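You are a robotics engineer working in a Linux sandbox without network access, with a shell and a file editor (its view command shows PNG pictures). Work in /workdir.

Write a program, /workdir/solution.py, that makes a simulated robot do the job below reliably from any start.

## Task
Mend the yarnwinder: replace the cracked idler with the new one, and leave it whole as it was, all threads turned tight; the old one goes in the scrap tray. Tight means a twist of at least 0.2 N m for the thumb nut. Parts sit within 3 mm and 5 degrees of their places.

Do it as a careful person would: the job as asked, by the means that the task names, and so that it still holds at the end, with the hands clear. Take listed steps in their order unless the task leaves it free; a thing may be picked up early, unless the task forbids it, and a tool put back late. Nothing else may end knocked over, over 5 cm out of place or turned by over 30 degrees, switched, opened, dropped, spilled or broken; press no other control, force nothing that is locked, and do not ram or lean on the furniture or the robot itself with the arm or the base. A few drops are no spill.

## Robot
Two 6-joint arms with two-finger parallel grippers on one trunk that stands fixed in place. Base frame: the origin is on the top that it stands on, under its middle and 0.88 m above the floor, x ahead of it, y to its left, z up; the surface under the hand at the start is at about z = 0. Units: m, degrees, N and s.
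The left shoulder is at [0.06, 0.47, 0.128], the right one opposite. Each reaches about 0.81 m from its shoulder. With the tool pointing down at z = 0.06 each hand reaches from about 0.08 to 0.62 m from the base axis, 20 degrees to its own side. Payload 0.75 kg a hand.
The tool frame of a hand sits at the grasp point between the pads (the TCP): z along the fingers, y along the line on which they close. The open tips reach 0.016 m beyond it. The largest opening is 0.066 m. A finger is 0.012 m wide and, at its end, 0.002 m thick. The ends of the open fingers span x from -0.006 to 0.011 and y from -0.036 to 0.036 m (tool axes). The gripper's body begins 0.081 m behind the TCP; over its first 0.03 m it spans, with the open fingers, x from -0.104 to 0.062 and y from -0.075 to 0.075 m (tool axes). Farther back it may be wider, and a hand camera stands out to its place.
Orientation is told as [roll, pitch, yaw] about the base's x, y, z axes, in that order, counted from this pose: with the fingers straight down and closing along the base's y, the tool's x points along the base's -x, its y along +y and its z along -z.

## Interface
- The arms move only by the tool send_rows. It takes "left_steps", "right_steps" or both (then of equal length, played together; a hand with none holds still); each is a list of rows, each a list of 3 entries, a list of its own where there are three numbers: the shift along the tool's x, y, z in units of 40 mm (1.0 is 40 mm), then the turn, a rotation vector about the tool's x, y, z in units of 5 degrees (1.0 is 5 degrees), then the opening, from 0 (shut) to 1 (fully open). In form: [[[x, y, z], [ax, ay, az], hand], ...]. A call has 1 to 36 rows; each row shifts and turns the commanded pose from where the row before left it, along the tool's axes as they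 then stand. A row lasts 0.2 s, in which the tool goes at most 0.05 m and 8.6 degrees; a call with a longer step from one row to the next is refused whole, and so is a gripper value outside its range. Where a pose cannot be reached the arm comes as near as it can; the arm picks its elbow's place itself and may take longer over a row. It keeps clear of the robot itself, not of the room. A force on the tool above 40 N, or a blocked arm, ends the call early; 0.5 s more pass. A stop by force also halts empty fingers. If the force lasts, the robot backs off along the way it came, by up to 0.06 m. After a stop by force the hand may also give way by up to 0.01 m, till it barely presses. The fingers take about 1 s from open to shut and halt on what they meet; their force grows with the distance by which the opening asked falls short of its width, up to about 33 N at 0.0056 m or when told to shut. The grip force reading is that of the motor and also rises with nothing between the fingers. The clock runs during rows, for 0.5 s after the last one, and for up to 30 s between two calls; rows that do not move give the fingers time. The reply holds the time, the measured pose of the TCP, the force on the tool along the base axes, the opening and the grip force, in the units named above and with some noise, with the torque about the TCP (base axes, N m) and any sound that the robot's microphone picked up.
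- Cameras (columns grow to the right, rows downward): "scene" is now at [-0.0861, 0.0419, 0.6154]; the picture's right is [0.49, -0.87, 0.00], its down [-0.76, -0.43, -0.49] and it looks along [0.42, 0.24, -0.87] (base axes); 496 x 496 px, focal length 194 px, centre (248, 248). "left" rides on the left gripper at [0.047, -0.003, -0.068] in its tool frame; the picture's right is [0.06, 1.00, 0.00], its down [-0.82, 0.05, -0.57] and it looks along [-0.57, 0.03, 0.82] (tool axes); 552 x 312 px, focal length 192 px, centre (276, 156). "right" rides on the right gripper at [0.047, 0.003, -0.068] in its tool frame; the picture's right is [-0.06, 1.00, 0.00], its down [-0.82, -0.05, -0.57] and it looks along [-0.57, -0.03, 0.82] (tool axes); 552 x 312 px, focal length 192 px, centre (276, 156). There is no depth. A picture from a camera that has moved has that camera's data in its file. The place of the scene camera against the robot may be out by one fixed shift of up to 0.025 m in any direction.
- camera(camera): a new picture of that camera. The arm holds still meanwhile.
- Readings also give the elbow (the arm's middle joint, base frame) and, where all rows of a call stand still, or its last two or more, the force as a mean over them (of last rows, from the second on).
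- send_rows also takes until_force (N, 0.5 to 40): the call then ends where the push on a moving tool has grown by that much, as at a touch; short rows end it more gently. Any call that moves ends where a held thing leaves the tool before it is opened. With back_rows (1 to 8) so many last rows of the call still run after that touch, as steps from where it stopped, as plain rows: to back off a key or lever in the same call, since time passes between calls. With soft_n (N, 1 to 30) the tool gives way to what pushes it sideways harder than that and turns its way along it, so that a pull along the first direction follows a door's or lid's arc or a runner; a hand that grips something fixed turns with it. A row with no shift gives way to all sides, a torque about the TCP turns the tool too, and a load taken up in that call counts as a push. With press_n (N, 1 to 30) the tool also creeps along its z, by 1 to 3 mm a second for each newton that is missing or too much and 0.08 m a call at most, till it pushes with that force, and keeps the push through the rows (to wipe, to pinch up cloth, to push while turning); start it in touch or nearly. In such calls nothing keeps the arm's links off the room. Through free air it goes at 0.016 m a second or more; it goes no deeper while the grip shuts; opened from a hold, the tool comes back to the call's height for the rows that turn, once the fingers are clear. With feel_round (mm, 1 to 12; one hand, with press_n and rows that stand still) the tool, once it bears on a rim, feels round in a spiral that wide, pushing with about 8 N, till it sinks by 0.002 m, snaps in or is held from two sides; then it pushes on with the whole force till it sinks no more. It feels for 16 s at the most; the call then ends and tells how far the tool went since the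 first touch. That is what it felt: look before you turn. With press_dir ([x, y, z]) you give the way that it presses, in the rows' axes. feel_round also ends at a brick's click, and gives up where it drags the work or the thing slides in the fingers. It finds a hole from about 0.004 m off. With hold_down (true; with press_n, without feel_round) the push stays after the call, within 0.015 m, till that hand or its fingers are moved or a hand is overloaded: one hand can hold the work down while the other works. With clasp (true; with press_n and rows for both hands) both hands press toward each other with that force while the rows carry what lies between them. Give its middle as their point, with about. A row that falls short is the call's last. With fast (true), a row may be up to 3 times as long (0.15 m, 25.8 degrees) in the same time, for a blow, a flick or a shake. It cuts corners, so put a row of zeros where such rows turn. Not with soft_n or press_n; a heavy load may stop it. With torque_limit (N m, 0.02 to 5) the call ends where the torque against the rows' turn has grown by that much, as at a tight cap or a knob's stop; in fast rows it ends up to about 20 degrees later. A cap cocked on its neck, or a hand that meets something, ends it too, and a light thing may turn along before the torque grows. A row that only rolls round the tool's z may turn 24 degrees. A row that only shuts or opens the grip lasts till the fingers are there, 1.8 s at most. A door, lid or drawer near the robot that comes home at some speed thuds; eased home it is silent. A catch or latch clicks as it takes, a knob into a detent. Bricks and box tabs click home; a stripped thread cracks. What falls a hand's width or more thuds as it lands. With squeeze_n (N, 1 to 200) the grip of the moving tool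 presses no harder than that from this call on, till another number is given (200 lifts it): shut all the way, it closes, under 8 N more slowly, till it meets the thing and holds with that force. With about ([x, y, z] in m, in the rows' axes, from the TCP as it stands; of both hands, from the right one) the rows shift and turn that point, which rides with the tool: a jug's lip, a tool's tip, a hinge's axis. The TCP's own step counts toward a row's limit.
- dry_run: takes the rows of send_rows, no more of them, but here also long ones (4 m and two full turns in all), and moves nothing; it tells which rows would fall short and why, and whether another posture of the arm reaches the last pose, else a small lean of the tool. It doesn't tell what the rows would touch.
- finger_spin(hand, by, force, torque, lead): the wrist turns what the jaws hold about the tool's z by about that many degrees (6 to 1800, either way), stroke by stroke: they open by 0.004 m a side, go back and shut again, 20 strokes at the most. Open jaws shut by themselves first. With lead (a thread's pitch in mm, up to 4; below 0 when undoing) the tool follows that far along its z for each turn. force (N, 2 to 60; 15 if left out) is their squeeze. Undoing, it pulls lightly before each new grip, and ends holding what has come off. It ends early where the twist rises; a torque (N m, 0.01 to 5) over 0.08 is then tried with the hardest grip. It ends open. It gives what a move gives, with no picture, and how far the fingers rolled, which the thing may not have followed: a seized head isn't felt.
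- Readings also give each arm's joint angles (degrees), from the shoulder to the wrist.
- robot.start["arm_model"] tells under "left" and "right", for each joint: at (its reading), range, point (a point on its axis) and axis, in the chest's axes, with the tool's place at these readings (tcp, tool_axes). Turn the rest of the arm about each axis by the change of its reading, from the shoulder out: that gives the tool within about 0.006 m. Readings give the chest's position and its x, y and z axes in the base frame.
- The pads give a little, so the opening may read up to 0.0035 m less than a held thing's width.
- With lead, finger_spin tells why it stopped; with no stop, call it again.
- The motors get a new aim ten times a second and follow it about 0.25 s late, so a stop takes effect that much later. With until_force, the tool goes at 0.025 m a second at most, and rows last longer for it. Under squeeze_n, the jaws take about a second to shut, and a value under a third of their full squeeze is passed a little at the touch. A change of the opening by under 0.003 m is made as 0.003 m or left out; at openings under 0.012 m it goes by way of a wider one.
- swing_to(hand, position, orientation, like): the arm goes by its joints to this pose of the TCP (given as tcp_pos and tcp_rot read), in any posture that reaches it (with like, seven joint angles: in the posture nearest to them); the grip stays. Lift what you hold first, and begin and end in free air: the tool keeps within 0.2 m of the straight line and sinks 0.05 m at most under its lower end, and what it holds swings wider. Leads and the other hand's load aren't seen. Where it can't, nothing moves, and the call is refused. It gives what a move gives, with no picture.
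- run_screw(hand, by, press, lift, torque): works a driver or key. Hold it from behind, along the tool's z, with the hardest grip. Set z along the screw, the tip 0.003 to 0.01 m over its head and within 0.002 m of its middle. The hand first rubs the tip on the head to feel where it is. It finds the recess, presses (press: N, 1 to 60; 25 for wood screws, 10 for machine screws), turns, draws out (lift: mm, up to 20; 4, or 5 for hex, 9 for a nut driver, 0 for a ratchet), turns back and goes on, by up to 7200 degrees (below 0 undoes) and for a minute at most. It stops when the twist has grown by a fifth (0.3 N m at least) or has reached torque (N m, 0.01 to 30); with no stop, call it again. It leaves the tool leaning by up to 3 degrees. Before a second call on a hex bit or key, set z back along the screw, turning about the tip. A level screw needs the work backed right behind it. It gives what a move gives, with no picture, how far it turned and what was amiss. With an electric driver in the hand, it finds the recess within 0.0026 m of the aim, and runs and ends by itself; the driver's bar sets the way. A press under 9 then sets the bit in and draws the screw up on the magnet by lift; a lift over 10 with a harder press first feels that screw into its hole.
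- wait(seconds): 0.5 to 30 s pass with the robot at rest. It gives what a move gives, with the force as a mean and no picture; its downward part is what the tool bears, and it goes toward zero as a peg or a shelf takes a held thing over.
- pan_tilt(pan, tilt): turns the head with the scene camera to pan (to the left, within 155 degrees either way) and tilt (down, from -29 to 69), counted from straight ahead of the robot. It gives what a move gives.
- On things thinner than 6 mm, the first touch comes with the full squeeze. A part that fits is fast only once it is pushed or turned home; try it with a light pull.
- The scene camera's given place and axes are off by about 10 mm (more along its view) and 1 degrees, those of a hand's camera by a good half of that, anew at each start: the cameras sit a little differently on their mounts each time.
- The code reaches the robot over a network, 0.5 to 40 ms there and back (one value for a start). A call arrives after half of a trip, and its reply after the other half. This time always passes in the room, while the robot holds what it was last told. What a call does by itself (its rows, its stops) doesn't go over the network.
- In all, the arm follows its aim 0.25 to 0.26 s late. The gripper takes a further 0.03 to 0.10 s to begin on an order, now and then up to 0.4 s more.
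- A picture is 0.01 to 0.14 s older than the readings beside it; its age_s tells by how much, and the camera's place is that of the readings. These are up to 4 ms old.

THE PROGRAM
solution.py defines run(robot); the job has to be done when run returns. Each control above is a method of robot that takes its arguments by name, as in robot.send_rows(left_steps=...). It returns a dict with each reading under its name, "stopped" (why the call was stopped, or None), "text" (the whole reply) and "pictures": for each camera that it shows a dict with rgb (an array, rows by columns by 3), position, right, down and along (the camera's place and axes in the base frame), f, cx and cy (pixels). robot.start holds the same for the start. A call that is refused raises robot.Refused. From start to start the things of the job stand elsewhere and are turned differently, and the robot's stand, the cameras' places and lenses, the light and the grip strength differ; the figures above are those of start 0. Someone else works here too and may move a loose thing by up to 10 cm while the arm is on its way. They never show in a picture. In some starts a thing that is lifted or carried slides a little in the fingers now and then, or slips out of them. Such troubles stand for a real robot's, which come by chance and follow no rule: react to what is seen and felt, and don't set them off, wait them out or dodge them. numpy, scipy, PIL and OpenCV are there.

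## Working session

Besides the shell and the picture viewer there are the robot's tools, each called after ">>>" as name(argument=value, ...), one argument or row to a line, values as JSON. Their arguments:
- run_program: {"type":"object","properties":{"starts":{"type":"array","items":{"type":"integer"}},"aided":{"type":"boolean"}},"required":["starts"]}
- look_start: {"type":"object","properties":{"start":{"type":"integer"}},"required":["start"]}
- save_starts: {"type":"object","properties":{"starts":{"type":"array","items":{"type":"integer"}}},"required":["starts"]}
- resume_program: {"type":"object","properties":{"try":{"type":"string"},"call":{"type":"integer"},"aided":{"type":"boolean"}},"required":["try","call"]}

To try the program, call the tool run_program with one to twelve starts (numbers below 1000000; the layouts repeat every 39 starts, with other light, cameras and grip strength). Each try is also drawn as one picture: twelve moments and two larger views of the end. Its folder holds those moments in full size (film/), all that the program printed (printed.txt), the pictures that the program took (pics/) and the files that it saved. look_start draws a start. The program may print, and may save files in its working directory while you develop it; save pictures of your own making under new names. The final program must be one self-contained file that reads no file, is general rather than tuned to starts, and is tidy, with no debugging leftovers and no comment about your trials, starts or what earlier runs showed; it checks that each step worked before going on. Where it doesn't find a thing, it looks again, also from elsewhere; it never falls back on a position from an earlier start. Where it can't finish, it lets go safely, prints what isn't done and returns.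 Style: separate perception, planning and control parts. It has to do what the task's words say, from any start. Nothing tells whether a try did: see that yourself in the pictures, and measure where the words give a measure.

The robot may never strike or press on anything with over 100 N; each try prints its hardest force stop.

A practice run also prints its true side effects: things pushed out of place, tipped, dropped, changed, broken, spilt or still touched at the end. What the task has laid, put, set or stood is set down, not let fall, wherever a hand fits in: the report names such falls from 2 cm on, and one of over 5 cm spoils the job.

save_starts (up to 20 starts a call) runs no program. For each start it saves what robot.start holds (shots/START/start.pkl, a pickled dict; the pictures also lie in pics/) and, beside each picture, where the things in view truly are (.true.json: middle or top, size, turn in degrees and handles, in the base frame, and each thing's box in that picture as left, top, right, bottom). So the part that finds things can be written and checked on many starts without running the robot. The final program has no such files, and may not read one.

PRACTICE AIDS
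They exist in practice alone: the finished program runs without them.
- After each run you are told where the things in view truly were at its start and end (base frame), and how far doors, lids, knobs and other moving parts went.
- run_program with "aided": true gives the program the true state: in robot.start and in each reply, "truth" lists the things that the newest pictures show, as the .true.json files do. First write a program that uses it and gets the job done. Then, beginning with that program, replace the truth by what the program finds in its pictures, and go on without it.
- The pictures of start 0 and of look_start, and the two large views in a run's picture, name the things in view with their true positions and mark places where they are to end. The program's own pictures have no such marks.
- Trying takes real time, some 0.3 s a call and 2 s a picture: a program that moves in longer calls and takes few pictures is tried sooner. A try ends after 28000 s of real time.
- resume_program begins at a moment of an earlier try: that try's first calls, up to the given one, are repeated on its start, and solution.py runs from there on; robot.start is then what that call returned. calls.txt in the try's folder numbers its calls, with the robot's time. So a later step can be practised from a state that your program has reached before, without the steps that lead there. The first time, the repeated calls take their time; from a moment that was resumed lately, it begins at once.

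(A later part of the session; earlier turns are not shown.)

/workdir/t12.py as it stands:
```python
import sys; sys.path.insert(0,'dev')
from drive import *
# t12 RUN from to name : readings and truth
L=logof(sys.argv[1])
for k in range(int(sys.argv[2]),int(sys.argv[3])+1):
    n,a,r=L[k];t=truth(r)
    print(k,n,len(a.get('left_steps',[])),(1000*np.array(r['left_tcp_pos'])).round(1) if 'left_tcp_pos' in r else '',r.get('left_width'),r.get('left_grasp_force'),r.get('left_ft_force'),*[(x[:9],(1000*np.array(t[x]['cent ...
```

>>> run_program(
  starts=[111,418,208,207,374,64,422,392,391,424,70,160],
  aided=true,
)

```text
start 111: the program ran to its end; ended at 849 s after 494 calls; force stops 0; side effects: none; picture: runs/050_start111/film.png
truly, at the start (base frame, m): yarnwinder base middle [0.227, 0.139, 0.059], turned -111.0 degrees; new idler middle [0.152, 0.367, 0.008], turned -80.0 degrees; wheel cover middle [0.233, 0.154, 0.051], turned -111.0 degrees; thumb nut middle [0.231, 0.149, 0.062], turned -111.0 degrees; winder crank middle [0.259, 0.222, 0.087], turned -111.0 degrees; winding cone middle [0.214, 0.105, 0.099], turned -111.0 degrees; scrap tray top [0.304, 0.362, 0.004], turned -175.0 degrees; bag sealer plug middle [0.343, -0.52, 0.085], turned -90.0 degrees; scrap tray middle [0.304, 0.362, 0.014], turned -175.0 degrees; yarnwinder leaflet middle [0.48, 0.195, 0.133], turned -90.0 degrees; kitchen scale tare button middle [0.164, -0.375, 0.019], slid to -0.0 (shut 0.0, open 0.002); kitchen scale middle [0.25, -0.32, 0.009], turned -90.0 degrees; weaving frame base middle [0.494, -0.385, 0.053], turned -94.0 degrees; bag sealer cord middle [0.206, -0.654, 0.007]; stapler arm middle [0.2, 0.549, 0.041], turned to -0.0 degrees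 (shut 0.0, open 9.0); paste pot middle [0.46, 0.45, 0.015], turned -90.0 degrees
truly, at the end (base frame, m): yarnwinder base middle [0.227, 0.139, 0.059], turned -111.0 degrees; wheel cover middle [0.233, 0.154, 0.05], turned -111.0 degrees; thumb nut middle [0.231, 0.149, 0.062], turned 105.0 degrees; winder crank middle [0.26, 0.222, 0.087], turned -112.0 degrees; winding cone middle [0.214, 0.105, 0.099], turned -111.0 degrees; cracked idler middle [0.306, 0.36, 0.012], turned -71.0 degrees; scrap tray top [0.306, 0.361, 0.004], turned -176.0 degrees; scrap tray middle [0.306, 0.361, 0.014], turned -176.0 degrees; bag sealer plug middle [0.343, -0.52, 0.085], turned -90.0 degrees; yarnwinder leaflet middle [0.48, 0.195, 0.133], turned -90.0 degrees; kitchen scale tare button middle [0.164, -0.375, 0.019], slid to -0.0 (shut 0.0, open 0.002); kitchen scale middle [0.25, -0.32, 0.009], turned -90.0 degrees; stapler arm middle [0.2, 0.549, 0.041], turned to -0.0 degrees (shut 0.0, open 9.0); stapler middle [0.2, 0.55, 0.016], turned -90.0 degrees; weaving frame base middle [0.494, -0.385, 0.053], turned -94.0 degrees; bag sealer cord middle [0.206, -0.654, 0.007]
truly, parts that move: kitchen scale tare button slides from 0 (shut) to 2 (open) mm: -0 at the start, -0 to -0 on the way, -0 at the end; stapler arm turns from 0 (shut) to 9 (open) degrees: -0 at the start, -0 to -0 on the way, -0 at the end
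[465] The nut is tight at a reading of 0.55 N m.
[493] The yarnwinder is mended.

start 418: the program ran to its end; ended at 835 s after 506 calls; force stops 0; side effects: none; picture: runs/050_start418/film.png
truly, at the start (base frame, m): yarnwinder base middle [0.134, 0.101, 0.059], turned -83.0 degrees; new idler middle [0.242, 0.3, 0.008], turned -105.0 degrees; wheel cover middle [0.132, 0.117, 0.051], turned -83.0 degrees; thumb nut middle [0.133, 0.111, 0.062], turned -83.0 degrees; winder crank middle [0.124, 0.189, 0.087], turned -83.0 degrees; winding cone middle [0.138, 0.065, 0.099], turned -83.0 degrees; scrap tray top [0.363, 0.257, 0.004], turned -12.0 degrees; stapler arm middle [0.25, 0.499, 0.041], turned to -0.0 degrees (shut 0.0, open 9.0); bag sealer plug middle [0.393, -0.57, 0.085], turned -90.0 degrees; stapler middle [0.25, 0.5, 0.016], turned -90.0 degrees; scrap tray middle [0.363, 0.257, 0.014], turned -12.0 degrees; paste pot middle [0.51, 0.4, 0.015], turned -90.0 degrees; mount board card middle [0.45, 0.52, 0.002], turned -90.0 degrees; kitchen scale tare button middle [0.214, -0.425, 0.019], slid to -0.0 (shut 0.0, open 0.002); kitchen scale middle [0.3, -0.37, 0.009], turned -90.0 degrees; yarnwinder leaflet middle [0.53, 0.145, 0.133], turned -90.0 degrees
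truly, at the end (base frame, m): yarnwinder base middle [0.134, 0.101, 0.059], turned -83.0 degrees; wheel cover middle [0.133, 0.117, 0.05], turned -83.0 degrees; thumb nut middle [0.133, 0.111, 0.062], turned 135.0 degrees; winder crank middle [0.124, 0.189, 0.087], turned -84.0 degrees; winding cone middle [0.138, 0.065, 0.099], turned -84.0 degrees; cracked idler middle [0.364, 0.257, 0.012], turned -102.0 degrees; scrap tray top [0.364, 0.256, 0.004], turned -12.0 degrees; bag sealer plug middle [0.393, -0.57, 0.085], turned -90.0 degrees; kitchen scale tare button middle [0.214, -0.425, 0.019], slid to -0.0 (shut 0.0, open 0.002); scrap tray middle [0.364, 0.256, 0.014], turned -12.0 degrees; kitchen scale middle [0.3, -0.37, 0.009], turned -90.0 degrees; stapler arm middle [0.25, 0.499, 0.041], turned to -0.0 degrees (shut 0.0, open 9.0); stapler middle [0.25, 0.5, 0.016], turned -90.0 degrees; bag sealer cord middle [0.256, -0.704, 0.007]; weaving frame base middle [0.557, -0.423, 0.053], turned -95.0 degrees; yarnwinder leaflet middle [0.53, 0.145, 0.133], turned -90.0 degrees
truly, parts that move: stapler arm turns from 0 (shut) to 9 (open) degrees: -0 at the start, -0 to -0 on the way, -0 at the end; kitchen scale tare button slides from 0 (shut) to 2 (open) mm: -0 at the start, -0 to -0 on the way, -0 at the end
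[476] The nut is tight at a reading of 0.48 N m.
[505] The yarnwinder is mended.

start 208: the program ran to its end; ended at 844 s after 518 calls; force stops 0; side effects: none; picture: runs/050_start208/film.png
truly, at the start (base frame, m): yarnwinder base middle [0.177, 0.067, 0.059], turned -104.0 degrees; new idler middle [0.22, 0.29, 0.008], turned -81.0 degrees; wheel cover middle [0.181, 0.083, 0.051], turned -104.0 degrees; thumb nut middle [0.18, 0.077, 0.062], turned -104.0 degrees; winder crank middle [0.199, 0.153, 0.087], turned -104.0 degrees; winding cone middle [0.169, 0.032, 0.099], turned -104.0 degrees; scrap tray top [0.351, 0.316, 0.004], turned -17.0 degrees; bag sealer plug middle [0.393, -0.62, 0.085], turned -90.0 degrees; kitchen scale middle [0.3, -0.42, 0.009], turned -90.0 degrees; kitchen scale tare button middle [0.214, -0.475, 0.019], slid to -0.0 (shut 0.0, open 0.002); stapler arm middle [0.25, 0.449, 0.041], turned to -0.0 degrees (shut 0.0, open 9.0); stapler middle [0.25, 0.45, 0.016], turned -90.0 degrees; scrap tray middle [0.351, 0.316, 0.014], turned -17.0 degrees; weaving frame base middle [0.556, -0.466, 0.053], turned -88.0 degrees; mount board card middle [0.45, 0.47, 0.002], turned -90.0 degrees; rolled tape measure middle [0.39, -0.2, 0.009], turned 90.0 degrees
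truly, at the end (base frame, m): yarnwinder base middle [0.177, 0.067, 0.059], turned -104.0 degrees; wheel cover middle [0.182, 0.083, 0.05], turned -104.0 degrees; thumb nut middle [0.18, 0.077, 0.062], turned 116.0 degrees; winder crank middle [0.199, 0.153, 0.087], turned -103.0 degrees; winding cone middle [0.168, 0.032, 0.099], turned -104.0 degrees; scrap tray middle [0.352, 0.315, 0.014], turned -17.0 degrees; bag sealer plug middle [0.393, -0.62, 0.085], turned -90.0 degrees; kitchen scale middle [0.3, -0.42, 0.009], turned -90.0 degrees; kitchen scale tare button middle [0.214, -0.475, 0.019], slid to -0.0 (shut 0.0, open 0.002); stapler arm middle [0.25, 0.449, 0.041], turned to -0.0 degrees (shut 0.0, open 9.0); stapler middle [0.25, 0.45, 0.016], turned -90.0 degrees; yarnwinder leaflet middle [0.53, 0.095, 0.133], turned -90.0 degrees; weaving frame base middle [0.556, -0.466, 0.053], turned -88.0 degrees; rolled tape measure middle [0.39, -0.2, 0.009], turned 90.0 degrees; carded fat quarter middle [0.25, -0.19, 0.008], turned 0.0 degrees; bag sealer cord middle [0.256, -0.754, 0.007]
truly, parts that move: kitchen scale tare button slides from 0 (shut) to 2 (open) mm: -0 at the start, -0 to -0 on the way, -0 at the end; stapler arm turns from 0 (shut) to 9 (open) degrees: -0 at the start, -0 to -0 on the way, -0 at the end
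[484] The nut is tight at a reading of 0.49 N m.
[517] The yarnwinder is mended.

start 207: the program ran to its end; ended at 884 s after 507 calls; force stops 0; side effects: none; picture: runs/050_start207/film.png
truly, at the start (base frame, m): yarnwinder base middle [0.171, 0.091, 0.059], turned -111.0 degrees; new idler middle [0.243, 0.298, 0.008], turned -80.0 degrees; wheel cover middle [0.177, 0.106, 0.051], turned -111.0 degrees; thumb nut middle [0.174, 0.101, 0.062], turned -111.0 degrees; winder crank middle [0.203, 0.173, 0.087], turned -111.0 degrees; winding cone middle [0.158, 0.057, 0.099], turned -111.0 degrees; scrap tray top [0.351, 0.269, 0.004], turned -166.0 degrees; bag sealer plug middle [0.393, -0.57, 0.085], turned -90.0 degrees; stapler arm middle [0.25, 0.499, 0.041], turned to -0.0 degrees (shut 0.0, open 9.0); stapler middle [0.25, 0.5, 0.016], turned -90.0 degrees; mount board card middle [0.45, 0.52, 0.002], turned -90.0 degrees; kitchen scale tare button middle [0.214, -0.425, 0.019], slid to -0.0 (shut 0.0, open 0.002); kitchen scale middle [0.3, -0.37, 0.009], turned -90.0 degrees; paste pot middle [0.51, 0.4, 0.015], turned -90.0 degrees; scrap tray middle [0.351, 0.269, 0.014], turned -166.0 degrees; ink pad middle [0.3, 0.71, 0.008], turned -90.0 degrees
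truly, at the end (base frame, m): yarnwinder base middle [0.171, 0.091, 0.059], turned -111.0 degrees; wheel cover middle [0.177, 0.106, 0.05], turned -111.0 degrees; thumb nut middle [0.175, 0.101, 0.062], turned 162.0 degrees; winder crank middle [0.203, 0.174, 0.087], turned -111.0 degrees; winding cone middle [0.157, 0.057, 0.099], turned -110.0 degrees; cracked idler middle [0.352, 0.269, 0.012], turned -91.0 degrees; scrap tray top [0.351, 0.268, 0.004], turned -166.0 degrees; scrap tray middle [0.351, 0.268, 0.014], turned -166.0 degrees; bag sealer plug middle [0.393, -0.57, 0.085], turned -90.0 degrees; kitchen scale tare button middle [0.214, -0.425, 0.019], slid to -0.0 (shut 0.0, open 0.002); kitchen scale middle [0.3, -0.37, 0.009], turned -90.0 degrees; yarnwinder leaflet middle [0.53, 0.145, 0.133], turned -90.0 degrees; stapler arm middle [0.25, 0.499, 0.041], turned to -0.0 degrees (shut 0.0, open 9.0); stapler middle [0.25, 0.5, 0.016], turned -90.0 degrees; weaving frame base middle [0.539, -0.429, 0.053], turned -88.0 degrees; bag sealer cord middle [0.256, -0.704, 0.007]
truly, parts that move: stapler arm turns from 0 (shut) to 9 (open) degrees: -0 at the start, -0 to -0 on the way, -0 at the end; kitchen scale tare button slides from 0 (shut) to 2 (open) mm: -0 at the start, -0 to -0 on the way, -0 at the end
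[475] The nut is tight at a reading of 0.52 N m.
[506] The yarnwinder is mended.

start 374: the program ran to its end; ended at 814 s after 496 calls; force stops 0; side effects: none; picture: runs/050_start374/film.png
truly, at the start (base frame, m): yarnwinder base middle [0.165, 0.068, 0.059], turned -80.0 degrees; new idler middle [0.23, 0.27, 0.008], turned -74.0 degrees; wheel cover middle [0.162, 0.084, 0.051], turned -80.0 degrees; thumb nut middle [0.163, 0.078, 0.062], turned -80.0 degrees; winder crank middle [0.15, 0.155, 0.087], turned -80.0 degrees; winding cone middle [0.172, 0.033, 0.099], turned -80.0 degrees; scrap tray top [0.354, 0.28, 0.004], turned 9.0 degrees; bag sealer plug middle [0.393, -0.62, 0.085], turned -90.0 degrees; kitchen scale middle [0.3, -0.42, 0.009], turned -90.0 degrees; kitchen scale tare button middle [0.214, -0.475, 0.019], slid to -0.0 (shut 0.0, open 0.002); stapler arm middle [0.25, 0.449, 0.041], turned to -0.0 degrees (shut 0.0, open 9.0); scrap tray middle [0.354, 0.28, 0.014], turned 9.0 degrees; stapler middle [0.25, 0.45, 0.016], turned -90.0 degrees; paste pot middle [0.51, 0.35, 0.015], turned -90.0 degrees; weaving frame base middle [0.559, -0.498, 0.053], turned -98.0 degrees; mount board card middle [0.45, 0.47, 0.002], turned -90.0 degrees
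truly, at the end (base frame, m): yarnwinder base middle [0.165, 0.069, 0.059], turned -80.0 degrees; wheel cover middle [0.163, 0.084, 0.05], turned -80.0 degrees; thumb nut middle [0.163, 0.079, 0.062], turned 175.0 degrees; winder crank middle [0.15, 0.155, 0.087], turned -79.0 degrees; winding cone middle [0.171, 0.033, 0.099], turned -80.0 degrees; cracked idler middle [0.355, 0.279, 0.012], turned -96.0 degrees; scrap tray top [0.356, 0.279, 0.004], turned 9.0 degrees; bag sealer plug middle [0.393, -0.62, 0.085], turned -90.0 degrees; scrap tray middle [0.356, 0.279, 0.014], turned 9.0 degrees; kitchen scale middle [0.3, -0.42, 0.009], turned -90.0 degrees; kitchen scale tare button middle [0.214, -0.475, 0.019], slid to -0.0 (shut 0.0, open 0.002); stapler arm middle [0.25, 0.449, 0.041], turned to -0.0 degrees (shut 0.0, open 9.0); stapler middle [0.25, 0.45, 0.016], turned -90.0 degrees; weaving frame base middle [0.559, -0.498, 0.053], turned -98.0 degrees; yarnwinder leaflet middle [0.53, 0.095, 0.133], turned -90.0 degrees; rolled tape measure middle [0.39, -0.2, 0.009], turned 90.0 degrees
truly, parts that move: kitchen scale tare button slides from 0 (shut) to 2 (open) mm: -0 at the start, -0 to -0 on the way, -0 at the end; stapler arm turns from 0 (shut) to 9 (open) degrees: -0 at the start, -0 to -0 on the way, -0 at the end
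[464] The nut is tight at a reading of 0.45 N m.
[495] The yarnwinder is mended.

start 64: the program ran to its end; ended at 914 s after 563 calls; force stops 0; side effects: none; picture: runs/050_start64/film.png
truly, at the start (base frame, m): yarnwinder base middle [0.153, 0.12, 0.059], turned -94.0 degrees; new idler middle [0.237, 0.367, 0.008], turned -92.0 degrees; wheel cover middle [0.154, 0.136, 0.051], turned -94.0 degrees; thumb nut middle [0.154, 0.131, 0.062], turned -94.0 degrees; winder crank middle [0.159, 0.208, 0.087], turned -94.0 degrees; winding cone middle [0.151, 0.084, 0.099], turned -94.0 degrees; scrap tray top [0.344, 0.354, 0.004], turned 168.0 degrees; bag sealer plug middle [0.393, -0.52, 0.085], turned -90.0 degrees; stapler arm middle [0.25, 0.549, 0.041], turned to -0.0 degrees (shut 0.0, open 9.0); kitchen scale tare button middle [0.214, -0.375, 0.019], slid to -0.0 (shut 0.0, open 0.002); kitchen scale middle [0.3, -0.32, 0.009], turned -90.0 degrees; stapler middle [0.25, 0.55, 0.016], turned -90.0 degrees; scrap tray middle [0.344, 0.354, 0.014], turned 168.0 degrees; bag sealer cord middle [0.256, -0.654, 0.007]; mount board card middle [0.45, 0.57, 0.002], turned -90.0 degrees; paste pot middle [0.51, 0.45, 0.015], turned -90.0 degrees
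truly, at the end (base frame, m): yarnwinder base middle [0.153, 0.12, 0.059], turned -94.0 degrees; wheel cover middle [0.154, 0.136, 0.05], turned -94.0 degrees; thumb nut middle [0.154, 0.131, 0.062], turned 117.0 degrees; winder crank middle [0.159, 0.209, 0.087], turned -93.0 degrees; winding cone middle [0.15, 0.085, 0.099], turned -92.0 degrees; cracked idler middle [0.34, 0.352, 0.012], turned -86.0 degrees; scrap tray top [0.34, 0.353, 0.004], turned 169.0 degrees; bag sealer plug middle [0.393, -0.52, 0.085], turned -90.0 degrees; scrap tray middle [0.34, 0.353, 0.014], turned 169.0 degrees; kitchen scale tare button middle [0.214, -0.375, 0.019], slid to -0.0 (shut 0.0, open 0.002); kitchen scale middle [0.3, -0.32, 0.009], turned -90.0 degrees; stapler arm middle [0.25, 0.549, 0.041], turned to -0.0 degrees (shut 0.0, open 9.0); bag sealer cord middle [0.256, -0.654, 0.007]; stapler middle [0.25, 0.55, 0.016], turned -90.0 degrees; yarnwinder leaflet middle [0.53, 0.195, 0.133], turned -90.0 degrees; carded fat quarter middle [0.25, -0.09, 0.008], turned 0.0 degrees
truly, parts that move: stapler arm turns from 0 (shut) to 9 (open) degrees: -0 at the start, -0 to -0 on the way, -0 at the end; kitchen scale tare button slides from 0 (shut) to 2 (open) mm: -0 at the start, -0 to -0 on the way, -0 at the end
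[525] The nut is tight at a reading of 0.45 N m.
[562] The yarnwinder is mended.

start 422: the program ran to its end; ended at 811 s after 487 calls; force stops 0; side effects: none; picture: runs/050_start422/film.png
truly, at the start (base frame, m): yarnwinder base middle [0.29, 0.114, 0.059], turned -55.0 degrees; new idler middle [0.212, 0.336, 0.008], turned -90.0 degrees; wheel cover middle [0.281, 0.127, 0.051], turned -55.0 degrees; thumb nut middle [0.285, 0.122, 0.062], turned -55.0 degrees; winder crank middle [0.24, 0.186, 0.087], turned -55.0 degrees; winding cone middle [0.311, 0.084, 0.099], turned -55.0 degrees; cracked idler middle [0.285, 0.122, 0.035], turned -55.0 degrees; scrap tray top [0.355, 0.315, 0.004], turned -111.0 degrees; bag sealer plug middle [0.393, -0.52, 0.085], turned -90.0 degrees; stapler arm middle [0.25, 0.549, 0.041], turned to -0.0 degrees (shut 0.0, open 9.0); scrap tray middle [0.355, 0.315, 0.014], turned -111.0 degrees; stapler middle [0.25, 0.55, 0.016], turned -90.0 degrees; paste pot middle [0.51, 0.45, 0.015], turned -90.0 degrees; kitchen scale middle [0.3, -0.32, 0.009], turned -90.0 degrees; mount board card middle [0.45, 0.57, 0.002], turned -90.0 degrees; yarnwinder leaflet middle [0.53, 0.195, 0.133], turned -90.0 degrees
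truly, at the end (base frame, m): yarnwinder base middle [0.29, 0.114, 0.059], turned -55.0 degrees; wheel cover middle [0.281, 0.127, 0.05], turned -55.0 degrees; thumb nut middle [0.284, 0.122, 0.062], turned 169.0 degrees; winder crank middle [0.24, 0.187, 0.087], turned -56.0 degrees; winding cone middle [0.311, 0.084, 0.099], turned -57.0 degrees; cracked idler middle [0.356, 0.314, 0.012], turned -21.0 degrees; scrap tray top [0.358, 0.314, 0.004], turned -111.0 degrees; bag sealer plug middle [0.393, -0.52, 0.085], turned -90.0 degrees; scrap tray middle [0.358, 0.314, 0.014], turned -111.0 degrees; yarnwinder leaflet middle [0.53, 0.195, 0.133], turned -90.0 degrees; kitchen scale middle [0.3, -0.32, 0.009], turned -90.0 degrees; carded fat quarter middle [0.25, -0.09, 0.008], turned 0.0 degrees; bag sealer cord middle [0.256, -0.654, 0.007]; stapler arm middle [0.25, 0.549, 0.041], turned to -0.0 degrees (shut 0.0, open 9.0); stapler middle [0.25, 0.55, 0.016], turned -90.0 degrees; rolled tape measure middle [0.39, -0.1, 0.009], turned 90.0 degrees
truly, parts that move: stapler arm turns from 0 (shut) to 9 (open) degrees: -0 at the start, -0 to -0 on the way, -0 at the end; kitchen scale tare button slides from 0 (shut) to 2 (open) mm: -0 at the start, -0 to -0 on the way, -0 at the end
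[452] The nut is tight at a reading of 0.53 N m.
[486] The yarnwinder is mended.

start 392: the program ran to its end; ended at 843 s after 540 calls; force stops 0; side effects: none; picture: runs/050_start392/film.png
truly, at the start (base frame, m): yarnwinder base middle [0.298, 0.017, 0.059], turned -124.0 degrees; drive wheel middle [0.335, 0.071, 0.043], turned -124.0 degrees; new idler middle [0.221, 0.227, 0.008], turned -86.0 degrees; wheel cover middle [0.307, 0.03, 0.051], turned -124.0 degrees; thumb nut middle [0.304, 0.025, 0.062], turned -124.0 degrees; winder crank middle [0.348, 0.09, 0.087], turned -124.0 degrees; winding cone middle [0.278, -0.013, 0.099], turned -124.0 degrees; cracked idler middle [0.304, 0.025, 0.035], turned -124.0 degrees; scrap tray top [0.341, 0.211, 0.004], turned 166.0 degrees; scrap tray middle [0.341, 0.211, 0.014], turned 166.0 degrees; rolled tape measure middle [0.39, -0.2, 0.009], turned 90.0 degrees; yarnwinder leaflet middle [0.53, 0.095, 0.133], turned -90.0 degrees; carded fat quarter middle [0.25, -0.19, 0.008], turned 0.0 degrees; button blank middle [0.566, -0.153, 0.009], turned 90.0 degrees; button blank middle [0.566, -0.2, 0.009], turned 90.0 degrees; stapler arm middle [0.25, 0.449, 0.041], turned to -0.0 degrees (shut 0.0, open 9.0)
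truly, at the end (base frame, m): yarnwinder base middle [0.298, 0.017, 0.059], turned -124.0 degrees; drive wheel middle [0.335, 0.071, 0.043], turned -124.0 degrees; new idler middle [0.304, 0.026, 0.035], turned -107.0 degrees; wheel cover middle [0.307, 0.031, 0.05], turned -124.0 degrees; thumb nut middle [0.304, 0.026, 0.062], turned 27.0 degrees; winder crank middle [0.348, 0.091, 0.087], turned -124.0 degrees; winding cone middle [0.278, -0.013, 0.099], turned -122.0 degrees; cracked idler middle [0.34, 0.209, 0.012], turned -63.0 degrees; scrap tray top [0.342, 0.21, 0.004], turned 166.0 degrees; yarnwinder leaflet middle [0.53, 0.095, 0.133], turned -90.0 degrees; scrap tray middle [0.342, 0.21, 0.014], turned 166.0 degrees; kitchen scale middle [0.3, -0.42, 0.009], turned -90.0 degrees; kitchen scale tare button middle [0.214, -0.475, 0.019], slid to -0.0 (shut 0.0, open 0.002); bag sealer plug middle [0.393, -0.62, 0.085], turned -90.0 degrees; paste pot middle [0.51, 0.35, 0.015], turned -90.0 degrees; rolled tape measure middle [0.39, -0.2, 0.009], turned 90.0 degrees
truly, parts that move: stapler arm turns from 0 (shut) to 9 (open) degrees: -0 at the start, -0 to -0 on the way, -0 at the end; kitchen scale tare button slides from 0 (shut) to 2 (open) mm: -0 at the start, -0 to -0 on the way, -0 at the end
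[510] The nut is tight at a reading of 0.46 N m.
[539] The yarnwinder is mended.

start 391: the program ran to its end; ended at 853 s after 527 calls; force stops 0; side effects: none; picture: runs/050_start391/film.png
truly, at the start (base frame, m): yarnwinder base middle [0.254, 0.093, 0.059], turned -83.0 degrees; drive wheel middle [0.246, 0.158, 0.043], turned -83.0 degrees; new idler middle [0.248, 0.335, 0.008], turned -63.0 degrees; wheel cover middle [0.252, 0.109, 0.051], turned -83.0 degrees; thumb nut middle [0.253, 0.104, 0.062], turned -83.0 degrees; winder crank middle [0.243, 0.181, 0.087], turned -83.0 degrees; winding cone middle [0.259, 0.057, 0.099], turned -83.0 degrees; cracked idler middle [0.253, 0.104, 0.035], turned -83.0 degrees; scrap tray top [0.361, 0.297, 0.004], turned -88.0 degrees; bag sealer plug middle [0.393, -0.57, 0.085], turned -90.0 degrees; kitchen scale tare button middle [0.214, -0.425, 0.019], slid to -0.0 (shut 0.0, open 0.002); kitchen scale middle [0.3, -0.37, 0.009], turned -90.0 degrees; scrap tray middle [0.361, 0.297, 0.014], turned -88.0 degrees; stapler arm middle [0.25, 0.499, 0.041], turned to -0.0 degrees (shut 0.0, open 9.0); yarnwinder leaflet middle [0.53, 0.145, 0.133], turned -90.0 degrees; stapler middle [0.25, 0.5, 0.016], turned -90.0 degrees
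truly, at the end (base frame, m): yarnwinder base middle [0.255, 0.093, 0.059], turned -83.0 degrees; drive wheel middle [0.247, 0.158, 0.043], turned -83.0 degrees; new idler middle [0.253, 0.103, 0.035], turned -155.0 degrees; wheel cover middle [0.253, 0.109, 0.05], turned -83.0 degrees; thumb nut middle [0.253, 0.103, 0.062], turned -159.0 degrees; winder crank middle [0.244, 0.18, 0.087], turned -83.0 degrees; winding cone middle [0.259, 0.057, 0.099], turned -81.0 degrees; cracked idler middle [0.361, 0.294, 0.012], turned 3.0 degrees; scrap tray top [0.363, 0.294, 0.004], turned -89.0 degrees; scrap tray middle [0.363, 0.294, 0.014], turned -89.0 degrees; bag sealer plug middle [0.393, -0.57, 0.085], turned -90.0 degrees; yarnwinder leaflet middle [0.53, 0.145, 0.133], turned -90.0 degrees; kitchen scale tare button middle [0.214, -0.425, 0.019], slid to -0.0 (shut 0.0, open 0.002); kitchen scale middle [0.3, -0.37, 0.009], turned -90.0 degrees; stapler arm middle [0.25, 0.499, 0.041], turned to -0.0 degrees (shut 0.0, open 9.0); stapler middle [0.25, 0.5, 0.016], turned -90.0 degrees
truly, parts that move: kitchen scale tare button slides from 0 (shut) to 2 (open) mm: -0 at the start, -0 to -0 on the way, -0 at the end; stapler arm turns from 0 (shut) to 9 (open) degrees: -0 at the start, -0 to -0 on the way, -0 at the end
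[259] Beginning anew, because the cover slipped out of the fingers.
[494] The nut is tight at a reading of 0.53 N m.
[526] The yarnwinder is mended.

start 424: the program ran to its end; ended at 808 s after 477 calls; force stops 0; side effects: none; picture: runs/050_start424/film.png
truly, at the start (base frame, m): yarnwinder base middle [0.164, 0.066, 0.059], turned -96.0 degrees; new idler middle [0.225, 0.287, 0.008], turned -107.0 degrees; wheel cover middle [0.166, 0.082, 0.051], turned -96.0 degrees; thumb nut middle [0.166, 0.076, 0.062], turned -96.0 degrees; winder crank middle [0.174, 0.154, 0.087], turned -96.0 degrees; winding cone middle [0.16, 0.03, 0.099], turned -96.0 degrees; scrap tray top [0.342, 0.27, 0.004], turned 146.0 degrees; bag sealer plug middle [0.393, -0.57, 0.085], turned -90.0 degrees; stapler arm middle [0.25, 0.499, 0.041], turned to -0.0 degrees (shut 0.0, open 9.0); kitchen scale tare button middle [0.214, -0.425, 0.019], slid to -0.0 (shut 0.0, open 0.002); stapler middle [0.25, 0.5, 0.016], turned -90.0 degrees; kitchen scale middle [0.3, -0.37, 0.009], turned -90.0 degrees; scrap tray middle [0.342, 0.27, 0.014], turned 146.0 degrees; mount board card middle [0.45, 0.52, 0.002], turned -90.0 degrees; paste pot middle [0.51, 0.4, 0.015], turned -90.0 degrees; bag sealer cord middle [0.256, -0.704, 0.007]
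truly, at the end (base frame, m): yarnwinder base middle [0.164, 0.066, 0.059], turned -96.0 degrees; wheel cover middle [0.166, 0.082, 0.05], turned -96.0 degrees; thumb nut middle [0.166, 0.076, 0.062], turned -142.0 degrees; winder crank middle [0.174, 0.155, 0.087], turned -96.0 degrees; winding cone middle [0.16, 0.03, 0.099], turned -97.0 degrees; cracked idler middle [0.344, 0.268, 0.012], turned -170.0 degrees; scrap tray top [0.344, 0.27, 0.004], turned 146.0 degrees; bag sealer plug middle [0.393, -0.57, 0.085], turned -90.0 degrees; scrap tray middle [0.344, 0.27, 0.014], turned 146.0 degrees; kitchen scale tare button middle [0.214, -0.425, 0.019], slid to -0.0 (shut 0.0, open 0.002); kitchen scale middle [0.3, -0.37, 0.009], turned -90.0 degrees; stapler arm middle [0.25, 0.499, 0.041], turned to -0.0 degrees (shut 0.0, open 9.0); stapler middle [0.25, 0.5, 0.016], turned -90.0 degrees; yarnwinder leaflet middle [0.53, 0.145, 0.133], turned -90.0 degrees; carded fat quarter middle [0.25, -0.14, 0.008], turned 0.0 degrees; bag sealer cord middle [0.256, -0.704, 0.007]
truly, parts that move: stapler arm turns from 0 (shut) to 9 (open) degrees: -0 at the start, -0 to -0 on the way, -0 at the end; kitchen scale tare button slides from 0 (shut) to 2 (open) mm: -0 at the start, -0 to -0 on the way, -0 at the end
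[447] The nut is tight at a reading of 0.45 N m.
[476] The yarnwinder is mended.

start 70: the program ran to its end; ended at 905 s after 530 calls; force stops 1, the hardest at 205 N; side effects: none; picture: runs/050_start70/film.png
truly, at the start (base frame, m): yarnwinder base middle [0.182, 0.103, 0.059], turned -47.0 degrees; new idler middle [0.26, 0.282, 0.008], turned -124.0 degrees; wheel cover middle [0.171, 0.115, 0.051], turned -47.0 degrees; thumb nut middle [0.174, 0.111, 0.062], turned -47.0 degrees; winder crank middle [0.121, 0.168, 0.087], turned -47.0 degrees; winding cone middle [0.206, 0.077, 0.099], turned -47.0 degrees; scrap tray top [0.359, 0.303, 0.004], turned -99.0 degrees; stapler arm middle [0.25, 0.499, 0.041], turned to -0.0 degrees (shut 0.0, open 9.0); bag sealer plug middle [0.393, -0.57, 0.085], turned -90.0 degrees; stapler middle [0.25, 0.5, 0.016], turned -90.0 degrees; kitchen scale middle [0.3, -0.37, 0.009], turned -90.0 degrees; mount board card middle [0.45, 0.52, 0.002], turned -90.0 degrees; scrap tray middle [0.359, 0.303, 0.014], turned -99.0 degrees; paste pot middle [0.51, 0.4, 0.015], turned -90.0 degrees; ink pad middle [0.3, 0.71, 0.008], turned -90.0 degrees; repair ticket middle [0.43, 0.71, 0.001], turned -90.0 degrees
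truly, at the end (base frame, m): yarnwinder base middle [0.181, 0.104, 0.059], turned -47.0 degrees; wheel cover middle [0.17, 0.116, 0.05], turned -47.0 degrees; thumb nut middle [0.174, 0.112, 0.062], turned -177.0 degrees; winder crank middle [0.121, 0.17, 0.087], turned -47.0 degrees; winding cone middle [0.206, 0.077, 0.099], turned -48.0 degrees; scrap tray top [0.33, 0.328, 0.015], turned 44.0 degrees; bag sealer plug middle [0.393, -0.57, 0.085], turned -90.0 degrees; kitchen scale middle [0.3, -0.37, 0.009], turned -90.0 degrees; scrap tray middle [0.328, 0.331, 0.024], turned 44.0 degrees; stapler arm middle [0.25, 0.499, 0.041], turned to -0.0 degrees (shut 0.0, open 9.0); stapler middle [0.25, 0.5, 0.016], turned -90.0 degrees; bag sealer cord middle [0.256, -0.704, 0.007]; weaving frame base middle [0.548, -0.455, 0.053], turned -85.0 degrees; carded fat quarter middle [0.25, -0.14, 0.008], turned 0.0 degrees; yarnwinder leaflet middle [0.53, 0.145, 0.133], turned -90.0 degrees
truly, parts that move: stapler arm turns from 0 (shut) to 9 (open) degrees: -0 at the start, -0 to -0 on the way, -0 at the end
[498] The nut is tight at a reading of 0.48 N m.
[524] Beginning anew, because the arm was stopped: stopped in row 4 (left hand): the force on the tool passed its limit at 205 N (the readings are from after the stop); the commanded pose is now the measured one.
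[529] The yarnwinder is mended.

start 160: the program ran to its end; ended at 1063 s after 612 calls; force stops 0; side effects: none; picture: runs/050_start160/film.png
truly, at the start (base frame, m): yarnwinder base middle [0.206, 0.15, 0.059], turned -158.0 degrees; new idler middle [0.225, 0.334, 0.008], turned -75.0 degrees; wheel cover middle [0.221, 0.156, 0.051], turned -158.0 degrees; winder crank middle [0.288, 0.184, 0.087], turned -158.0 degrees; winding cone middle [0.173, 0.136, 0.099], turned -158.0 degrees; scrap tray top [0.35, 0.309, 0.004], turned -94.0 degrees; bag sealer plug middle [0.393, -0.57, 0.085], turned -90.0 degrees; scrap tray middle [0.35, 0.309, 0.014], turned -94.0 degrees; stapler arm middle [0.25, 0.499, 0.041], turned to -0.0 degrees (shut 0.0, open 9.0); paste pot middle [0.51, 0.4, 0.015], turned -90.0 degrees; mount board card middle [0.45, 0.52, 0.002], turned -90.0 degrees; stapler middle [0.25, 0.5, 0.016], turned -90.0 degrees; kitchen scale middle [0.3, -0.37, 0.009], turned -90.0 degrees; yarnwinder leaflet middle [0.53, 0.145, 0.133], turned -90.0 degrees; pattern weight middle [0.62, 0.47, 0.023], turned 90.0 degrees; pattern weight middle [0.62, 0.55, 0.023], turned 90.0 degrees
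truly, at the end (base frame, m): yarnwinder base middle [0.206, 0.15, 0.059], turned -158.0 degrees; wheel cover middle [0.222, 0.156, 0.05], turned -158.0 degrees; thumb nut middle [0.216, 0.154, 0.062], turned 57.0 degrees; winder crank middle [0.289, 0.183, 0.087], turned -158.0 degrees; winding cone middle [0.173, 0.136, 0.099], turned -171.0 degrees; cracked idler middle [0.35, 0.308, 0.012], turned -4.0 degrees; scrap tray top [0.351, 0.308, 0.004], turned -94.0 degrees; scrap tray middle [0.351, 0.308, 0.014], turned -94.0 degrees; yarnwinder leaflet middle [0.53, 0.145, 0.133], turned -90.0 degrees; bag sealer plug middle [0.393, -0.57, 0.085], turned -90.0 degrees; kitchen scale middle [0.3, -0.37, 0.009], turned -90.0 degrees; paste pot middle [0.51, 0.4, 0.015], turned -90.0 degrees; stapler arm middle [0.25, 0.499, 0.041], turned to -0.0 degrees (shut 0.0, open 9.0); stapler middle [0.25, 0.5, 0.016], turned -90.0 degrees; bag sealer cord middle [0.256, -0.704, 0.007]; carded fat quarter middle [0.25, -0.14, 0.008], turned 0.0 degrees
truly, parts that move: stapler arm turns from 0 (shut) to 9 (open) degrees: -0 at the start, -0 to -0 on the way, -0 at the end; bag sealer arm turns from 20 (shut) to 0 (open) degrees: 20 at the start, 20 to 20 on the way, 20 at the end
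[253] Beginning anew, because the cover slipped out of the fingers.
[359] Beginning anew, because the cover does not go on.
[576] The nut is tight at a reading of 0.48 N m.
[611] The yarnwinder is mended.
```

```bash
cd /workdir; grep -a CALIB runs/050_*/trace.txt | sed 's/np.float64//g'; sed -n '/STEP scrap_old/,$p' runs/050_start70/trace.txt | cut -c1-330; python3 t12.py 050_start70 499 529 "cracked idler" "scrap tray"
```

```text
runs/050_start111/trace.txt:[6] CALIB True [(0.98), (0.9)] [-0.7 -1.4 -0.9]
runs/050_start160/trace.txt:[6] CALIB True [(0.91), (0.71)] [ 6.5  1.9 11.7]
runs/050_start207/trace.txt:[6] CALIB True [(0.91), (0.84)] [-5.1  3.1 -3.5]
runs/050_start208/trace.txt:[6] CALIB True [(0.93), (0.93)] [-6.8 -3.6  7.9]
runs/050_start374/trace.txt:[6] CALIB True [(0.88), (0.9)] [ 4.1  2.2 -6.2]
runs/050_start391/trace.txt:[6] CALIB True [(0.82), (0.82)] [ 1.1 -7.1 -5.7]
runs/050_start392/trace.txt:[7] CALIB True [(0.87), (0.88)] [-2.   1.8  2.7]
runs/050_start418/trace.txt:[6] CALIB True [(0.94), (0.8)] [ 2.7 -0.5  7.2]
runs/050_start422/trace.txt:[6] CALIB True [(0.79), (0.9)] [-5.1 -5.8 -0.7]
runs/050_start424/trace.txt:[6] CALIB True [(0.86), (0.91)] [-3.3 -1.2 -2.8]
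runs/050_start64/trace.txt:[6] CALIB True [(0.82), (0.69)] [-0.1 -8.9  8.1]
runs/050_start70/trace.txt:[6] CALIB True [(0.9), (0.97)] [ 5.8 10.5  7. ]
[498] STEP scrap_old_idler clock 861.8 real 3993 yarbas[181,104,59]y-47t0 newidl[174,112,35]y-144t0 whecov[170,116,50]y-47t0 thunut[174,112,62]y-177t0 wincra[121,170,87]y-47t2 wincon[206,77,99]y-48t0 scrtra[359,303,14]y-99t0
[498]   face old idler 20.0 0.0 40.0 at [173. 307.   0.]
[498]   route to [174.2 307.5 119.5  19.7   0. ] z 87 154 154 154 154 rows 7 18 3
[502]   look old idler OK old115/115 han148/156 ag [0.73] d [-0.1  0.  -0.2 -0. ] tcp [  0.6  -0.  121.    0.3   0.1]
[502]   face old idler 20.0 0.0 40.0 at [173. 307.   0.]
[503]   route to [174.3 307.3  44.5  19.7   0. ] z 110 45 rows 7
[505]   look old idler OK old177/178 han141/160 ag [0.76] d [ 0.1 -0.1 -0.2 -0. ] tcp [ 1.6  1.1 46.6  0.1  0.1]
[508]   settle [-0.1  0.9 -0.1 -0.2  0.2 -0.1] droop [ 0.1 -0.6  0.1 -0.1 -0.6  0.4]
[510]   look old idler OK old204/220 han144/154 ag [0.76] d [ 0.2 -0.  -0.3 -0. ] tcp [ 1.4  1.6 19.6  0.   0.3]
[511]   settle [-0.3 -0.1 -0.2 -0.2  0.1 -0. ] droop [ 0.1 -0.6  0.1 -0.1 -0.6  0.4]
[514]   push miss [-0.8 -2.3 -2.4] held z 13.3
[515]   load old idler old198/224 [ -2.8   0.  -19.   -0.2   0.9] w 46.9
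[515]   route to [362.7 300.1  92.9  -9.5   0.9] z 33 33 61 93 rows 16 3
[518]   load old idler old193/224 [ -2.8  -0.  -19.   -0.2   0.8] w 46.9
[518]   look tray OK tra53/53 han144/154 ag [0.6] d [-1.3 -2.2 -1.1  0.3] tcp [  0.8  -1.2  91.7 -89.6   0.8]
[518]   route to [364.8 298.6  58.9  -9.2   0.8] z 81 rows 3
[520]   load old idler old192/224 [ -2.8  -0.  -19.   -0.2   0.8] w 46.9
[520]   look tray OK tra73/73 han144/154 ag [0.49] d [ 0.3  0.2 -0.4  0. ] tcp [  0.3  -2.3  57.8 -89.8   0.9]
[522]   push miss [-1.8 -0.9 -5.1] held z 6.0
[524] PRINT Beginning anew, because the arm was stopped: stopped in row 4 (left hand): the force on the tool passed its limit at 205 N (the readings are from after the stop); the commanded pose is now the measured one. yarbas[181,104,59]y-47t0 newidl[174,112,35]y-144t0 whecov[170,116,50]y-47t0 thunut[174,112,62]y-177t0 wincra[12
[525]   push miss [ -3.1  -1.6 -10.3] held z 
[525] STEP set_crank clock 897.1 real 4119 yarbas[181,104,59]y-47t0 newidl[174,112,35]y-144t0 whecov[170,116,50]y-47t0 thunut[174,112,62]y-177t0 wincra[121,170,87]y-47t2 wincon[206,77,99]y-48t0 craidl[359,296,8]y-73t0 scrtra[328,331,24]y44t17
[525]   route to [100.1 192.2 170.  -48.    0. ] z 160 170 170 170 rows 2 20
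[528]   look base OK bas139/171 cov92/95 cra41/45 con32/43 nut22/29 new0/0 han150/159 ag [0.77] d [ 1.1 -1.5  2.4 -0.1] tcp [-107.3    3.   172.2    0.6    2.4] nut 54.90 crank 0.7
[529]   look base OK bas132/171 cov91/94 cra40/44 con33/43 nut22/29 new0/0 han150/159 ag [0.78] d [-0.   0.   0.1  0. ] tcp [-107.3    3.   172.1    0.6    2.4] nut 54.91 crank 0.6
[529] PRINT The yarnwinder is mended. yarbas[181,104,59]y-47t0 newidl[174,112,35]y-144t0 whecov[170,116,50]y-47t0 thunut[174,112,62]y-177t0 wincra[121,170,87]y-47t2 wincon[206,77,99]y-48t0 craidl[359,296,8]y-73t0 scrtra[328,331,24]y44t17
[530]   push miss [ 0.4 -1.8 -6.9] held z 
499 send_rows 7 [177.  114.3 156.7] 0.0361 0.1 [-0.2, 0.7, -8.9] ('scrap tra', [359.0, 303.0, 14.0], -99.0)
500 send_rows 18 [170.7 311.8 159.3] 0.0361 0.1 [7.0, -9.2, 2.2] ('scrap tra', [359.0, 303.0, 14.0], -99.0)
501 send_rows 3 [170.  309.4 122.7] 0.0361 0.1 [1.2, 1.0, 8.6] ('scrap tra', [359.0, 303.0, 14.0], -99.0)
502 camera 0  None None None ('cracked i', [171.0, 308.0, 8.0], 6.0) ('scrap tra', [359.0, 303.0, 14.0], -99.0)
503 send_rows 4 [170.1 309.7 122.1] 0.066 0.0 [2.5, -2.1, 2.1] ('cracked i', [171.0, 308.0, 8.0], 6.0) ('scrap tra', [359.0, 303.0, 14.0], -99.0)
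504 send_rows 7 [171.5 310.7  47.8] 0.066 0.1 [-0.2, -2.2, 7.9] ('cracked i', [171.0, 308.0, 8.0], 6.0) ('scrap tra', [359.0, 303.0, 14.0], -99.0)
505 camera 0  None None None ('cracked i', [171.0, 308.0, 8.0], 6.0) ('scrap tra', [359.0, 303.0, 14.0], -99.0)
506 send_rows 1 [171.  310.7  42.6] 0.066 0.0 [1.3, -0.3, 7.4] ('cracked i', [171.0, 308.0, 8.0], 6.0) ('scrap tra', [359.0, 303.0, 14.0], -99.0)
507 send_rows 1 [171.6 310.2  44.5] 0.066 0.1 [1.7, -4.1, -6.8] ('cracked i', [171.0, 308.0, 8.0], 6.0) ('scrap tra', [359.0, 303.0, 14.0], -99.0)
508 send_rows 1 [171.8 310.6  42.8] 0.066 0.0 [-1.7, 3.9, 3.7] ('cracked i', [171.0, 308.0, 8.0], 6.0) ('scrap tra', [359.0, 303.0, 14.0], -99.0)
509 send_rows 4 [171.8 311.3  20.4] 0.066 0.0 [0.8, -2.7, 8.6] ('cracked i', [171.0, 308.0, 8.0], 6.0) ('scrap tra', [359.0, 303.0, 14.0], -99.0)
510 camera 0  None None None ('cracked i', [171.0, 308.0, 8.0], 6.0) ('scrap tra', [359.0, 303.0, 14.0], -99.0)
511 send_rows 1 [172.9 309.9  20.4] 0.066 0.1 [-7.8, 5.7, 1.0] ('cracked i', [171.0, 308.0, 8.0], 6.0) ('scrap tra', [359.0, 303.0, 14.0], -99.0)
512 send_rows 1 [173.3 310.1  20.4] 0.066 0.1 [4.9, -6.5, -2.6] ('cracked i', [171.0, 308.0, 8.0], 6.0) ('scrap tra', [359.0, 303.0, 14.0], -99.0)
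513 send_rows 4 [173.2 310.1  20.5] 0.0469 31.1 [3.1, -2.5, 0.0] ('cracked i', [171.0, 308.0, 8.0], 6.0) ('scrap tra', [359.0, 303.0, 14.0], -99.0)
514 send_rows 4 [174.6 308.1  33.9] 0.0469 31.1 [-1.3, 0.3, -12.0] ('cracked i', [173.0, 306.0, 21.0], 6.0) ('scrap tra', [359.0, 303.0, 14.0], -99.0)
515 camera 0  None None None ('cracked i', [173.0, 306.0, 21.0], 6.0) ('scrap tra', [359.0, 303.0, 14.0], -99.0)
516 send_rows 16 [359.4 303.8  58.9] 0.0469 31.5 [-12.9, 5.2, -2.3] ('cracked i', [357.0, 304.0, 47.0], -23.0) ('scrap tra', [359.0, 303.0, 14.0], -99.0)
517 send_rows 3 [360.8 303.2  91.2] 0.0469 30.9 [-0.3, 1.8, -10.0] ('cracked i', [358.0, 303.0, 79.0], -23.0) ('scrap tra', [359.0, 303.0, 14.0], -99.0)
518 camera 0  None None None ('cracked i', [358.0, 303.0, 79.0], -23.0) ('scrap tra', [359.0, 303.0, 14.0], -99.0)
519 send_rows 3 [361.9 303.1  56.8] 0.0469 31.2 [4.3, -1.5, 7.0] ('cracked i', [359.0, 303.0, 45.0], -23.0) ('scrap tra', [359.0, 303.0, 14.0], -99.0)
520 camera 0  None None None ('cracked i', [359.0, 303.0, 45.0], -23.0) ('scrap tra', [359.0, 303.0, 14.0], -99.0)
521 send_rows 6 [362.5 302.9  26.5] 0.0469 31.2 [3.0, -1.6, 5.5] ('cracked i', [360.0, 303.0, 15.0], -23.0) ('scrap tra', [359.0, 303.0, 14.0], -99.0)
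522 send_rows 4 [364.4 301.9  23.8] 0.0469 31.3 [4.2, -3.9, 21.8] ('cracked i', [362.0, 302.0, 12.0], -23.0) ('scrap tra', [362.0, 302.0, 14.0], -99.0)
523 send_rows 1 [364.6 301.8  23.9] 0.0469 31.6 [-0.6, 0.6, 1.3] ('cracked i', [362.0, 302.0, 12.0], -23.0) ('scrap tra', [362.0, 302.0, 14.0], -99.0)
524 send_rows 4 [358.  304.7 107.4] 0.0591 0.2 [5.0, -3.3, -5.0] ('cracked i', [359.0, 296.0, 8.0], -73.0) ('scrap tra', [328.0, 330.0, 25.0], 44.0)
525 send_rows 4 [359.9 303.  147.9] 0.0591 0.1 [-0.3, -0.2, -10.6] ('cracked i', [359.0, 296.0, 8.0], -73.0) ('scrap tra', [328.0, 331.0, 24.0], 44.0)
526 send_rows 2 [361.9 303.1 178.1] 0.0591 0.1 [0.8, 1.8, -9.0] ('cracked i', [359.0, 296.0, 8.0], -73.0) ('scrap tra', [328.0, 331.0, 24.0], 44.0)
527 send_rows 20 [103.5 195.8 173.4] 0.0591 0.0 [2.3, -6.9, -1.3] ('cracked i', [359.0, 296.0, 8.0], -73.0) ('scrap tra', [328.0, 331.0, 24.0], 44.0)
528 camera 0  None None None ('scrap tra', [328.0, 331.0, 24.0], 44.0)
529 camera 0  None None None ('scrap tra', [328.0, 331.0, 24.0], 44.0)
```

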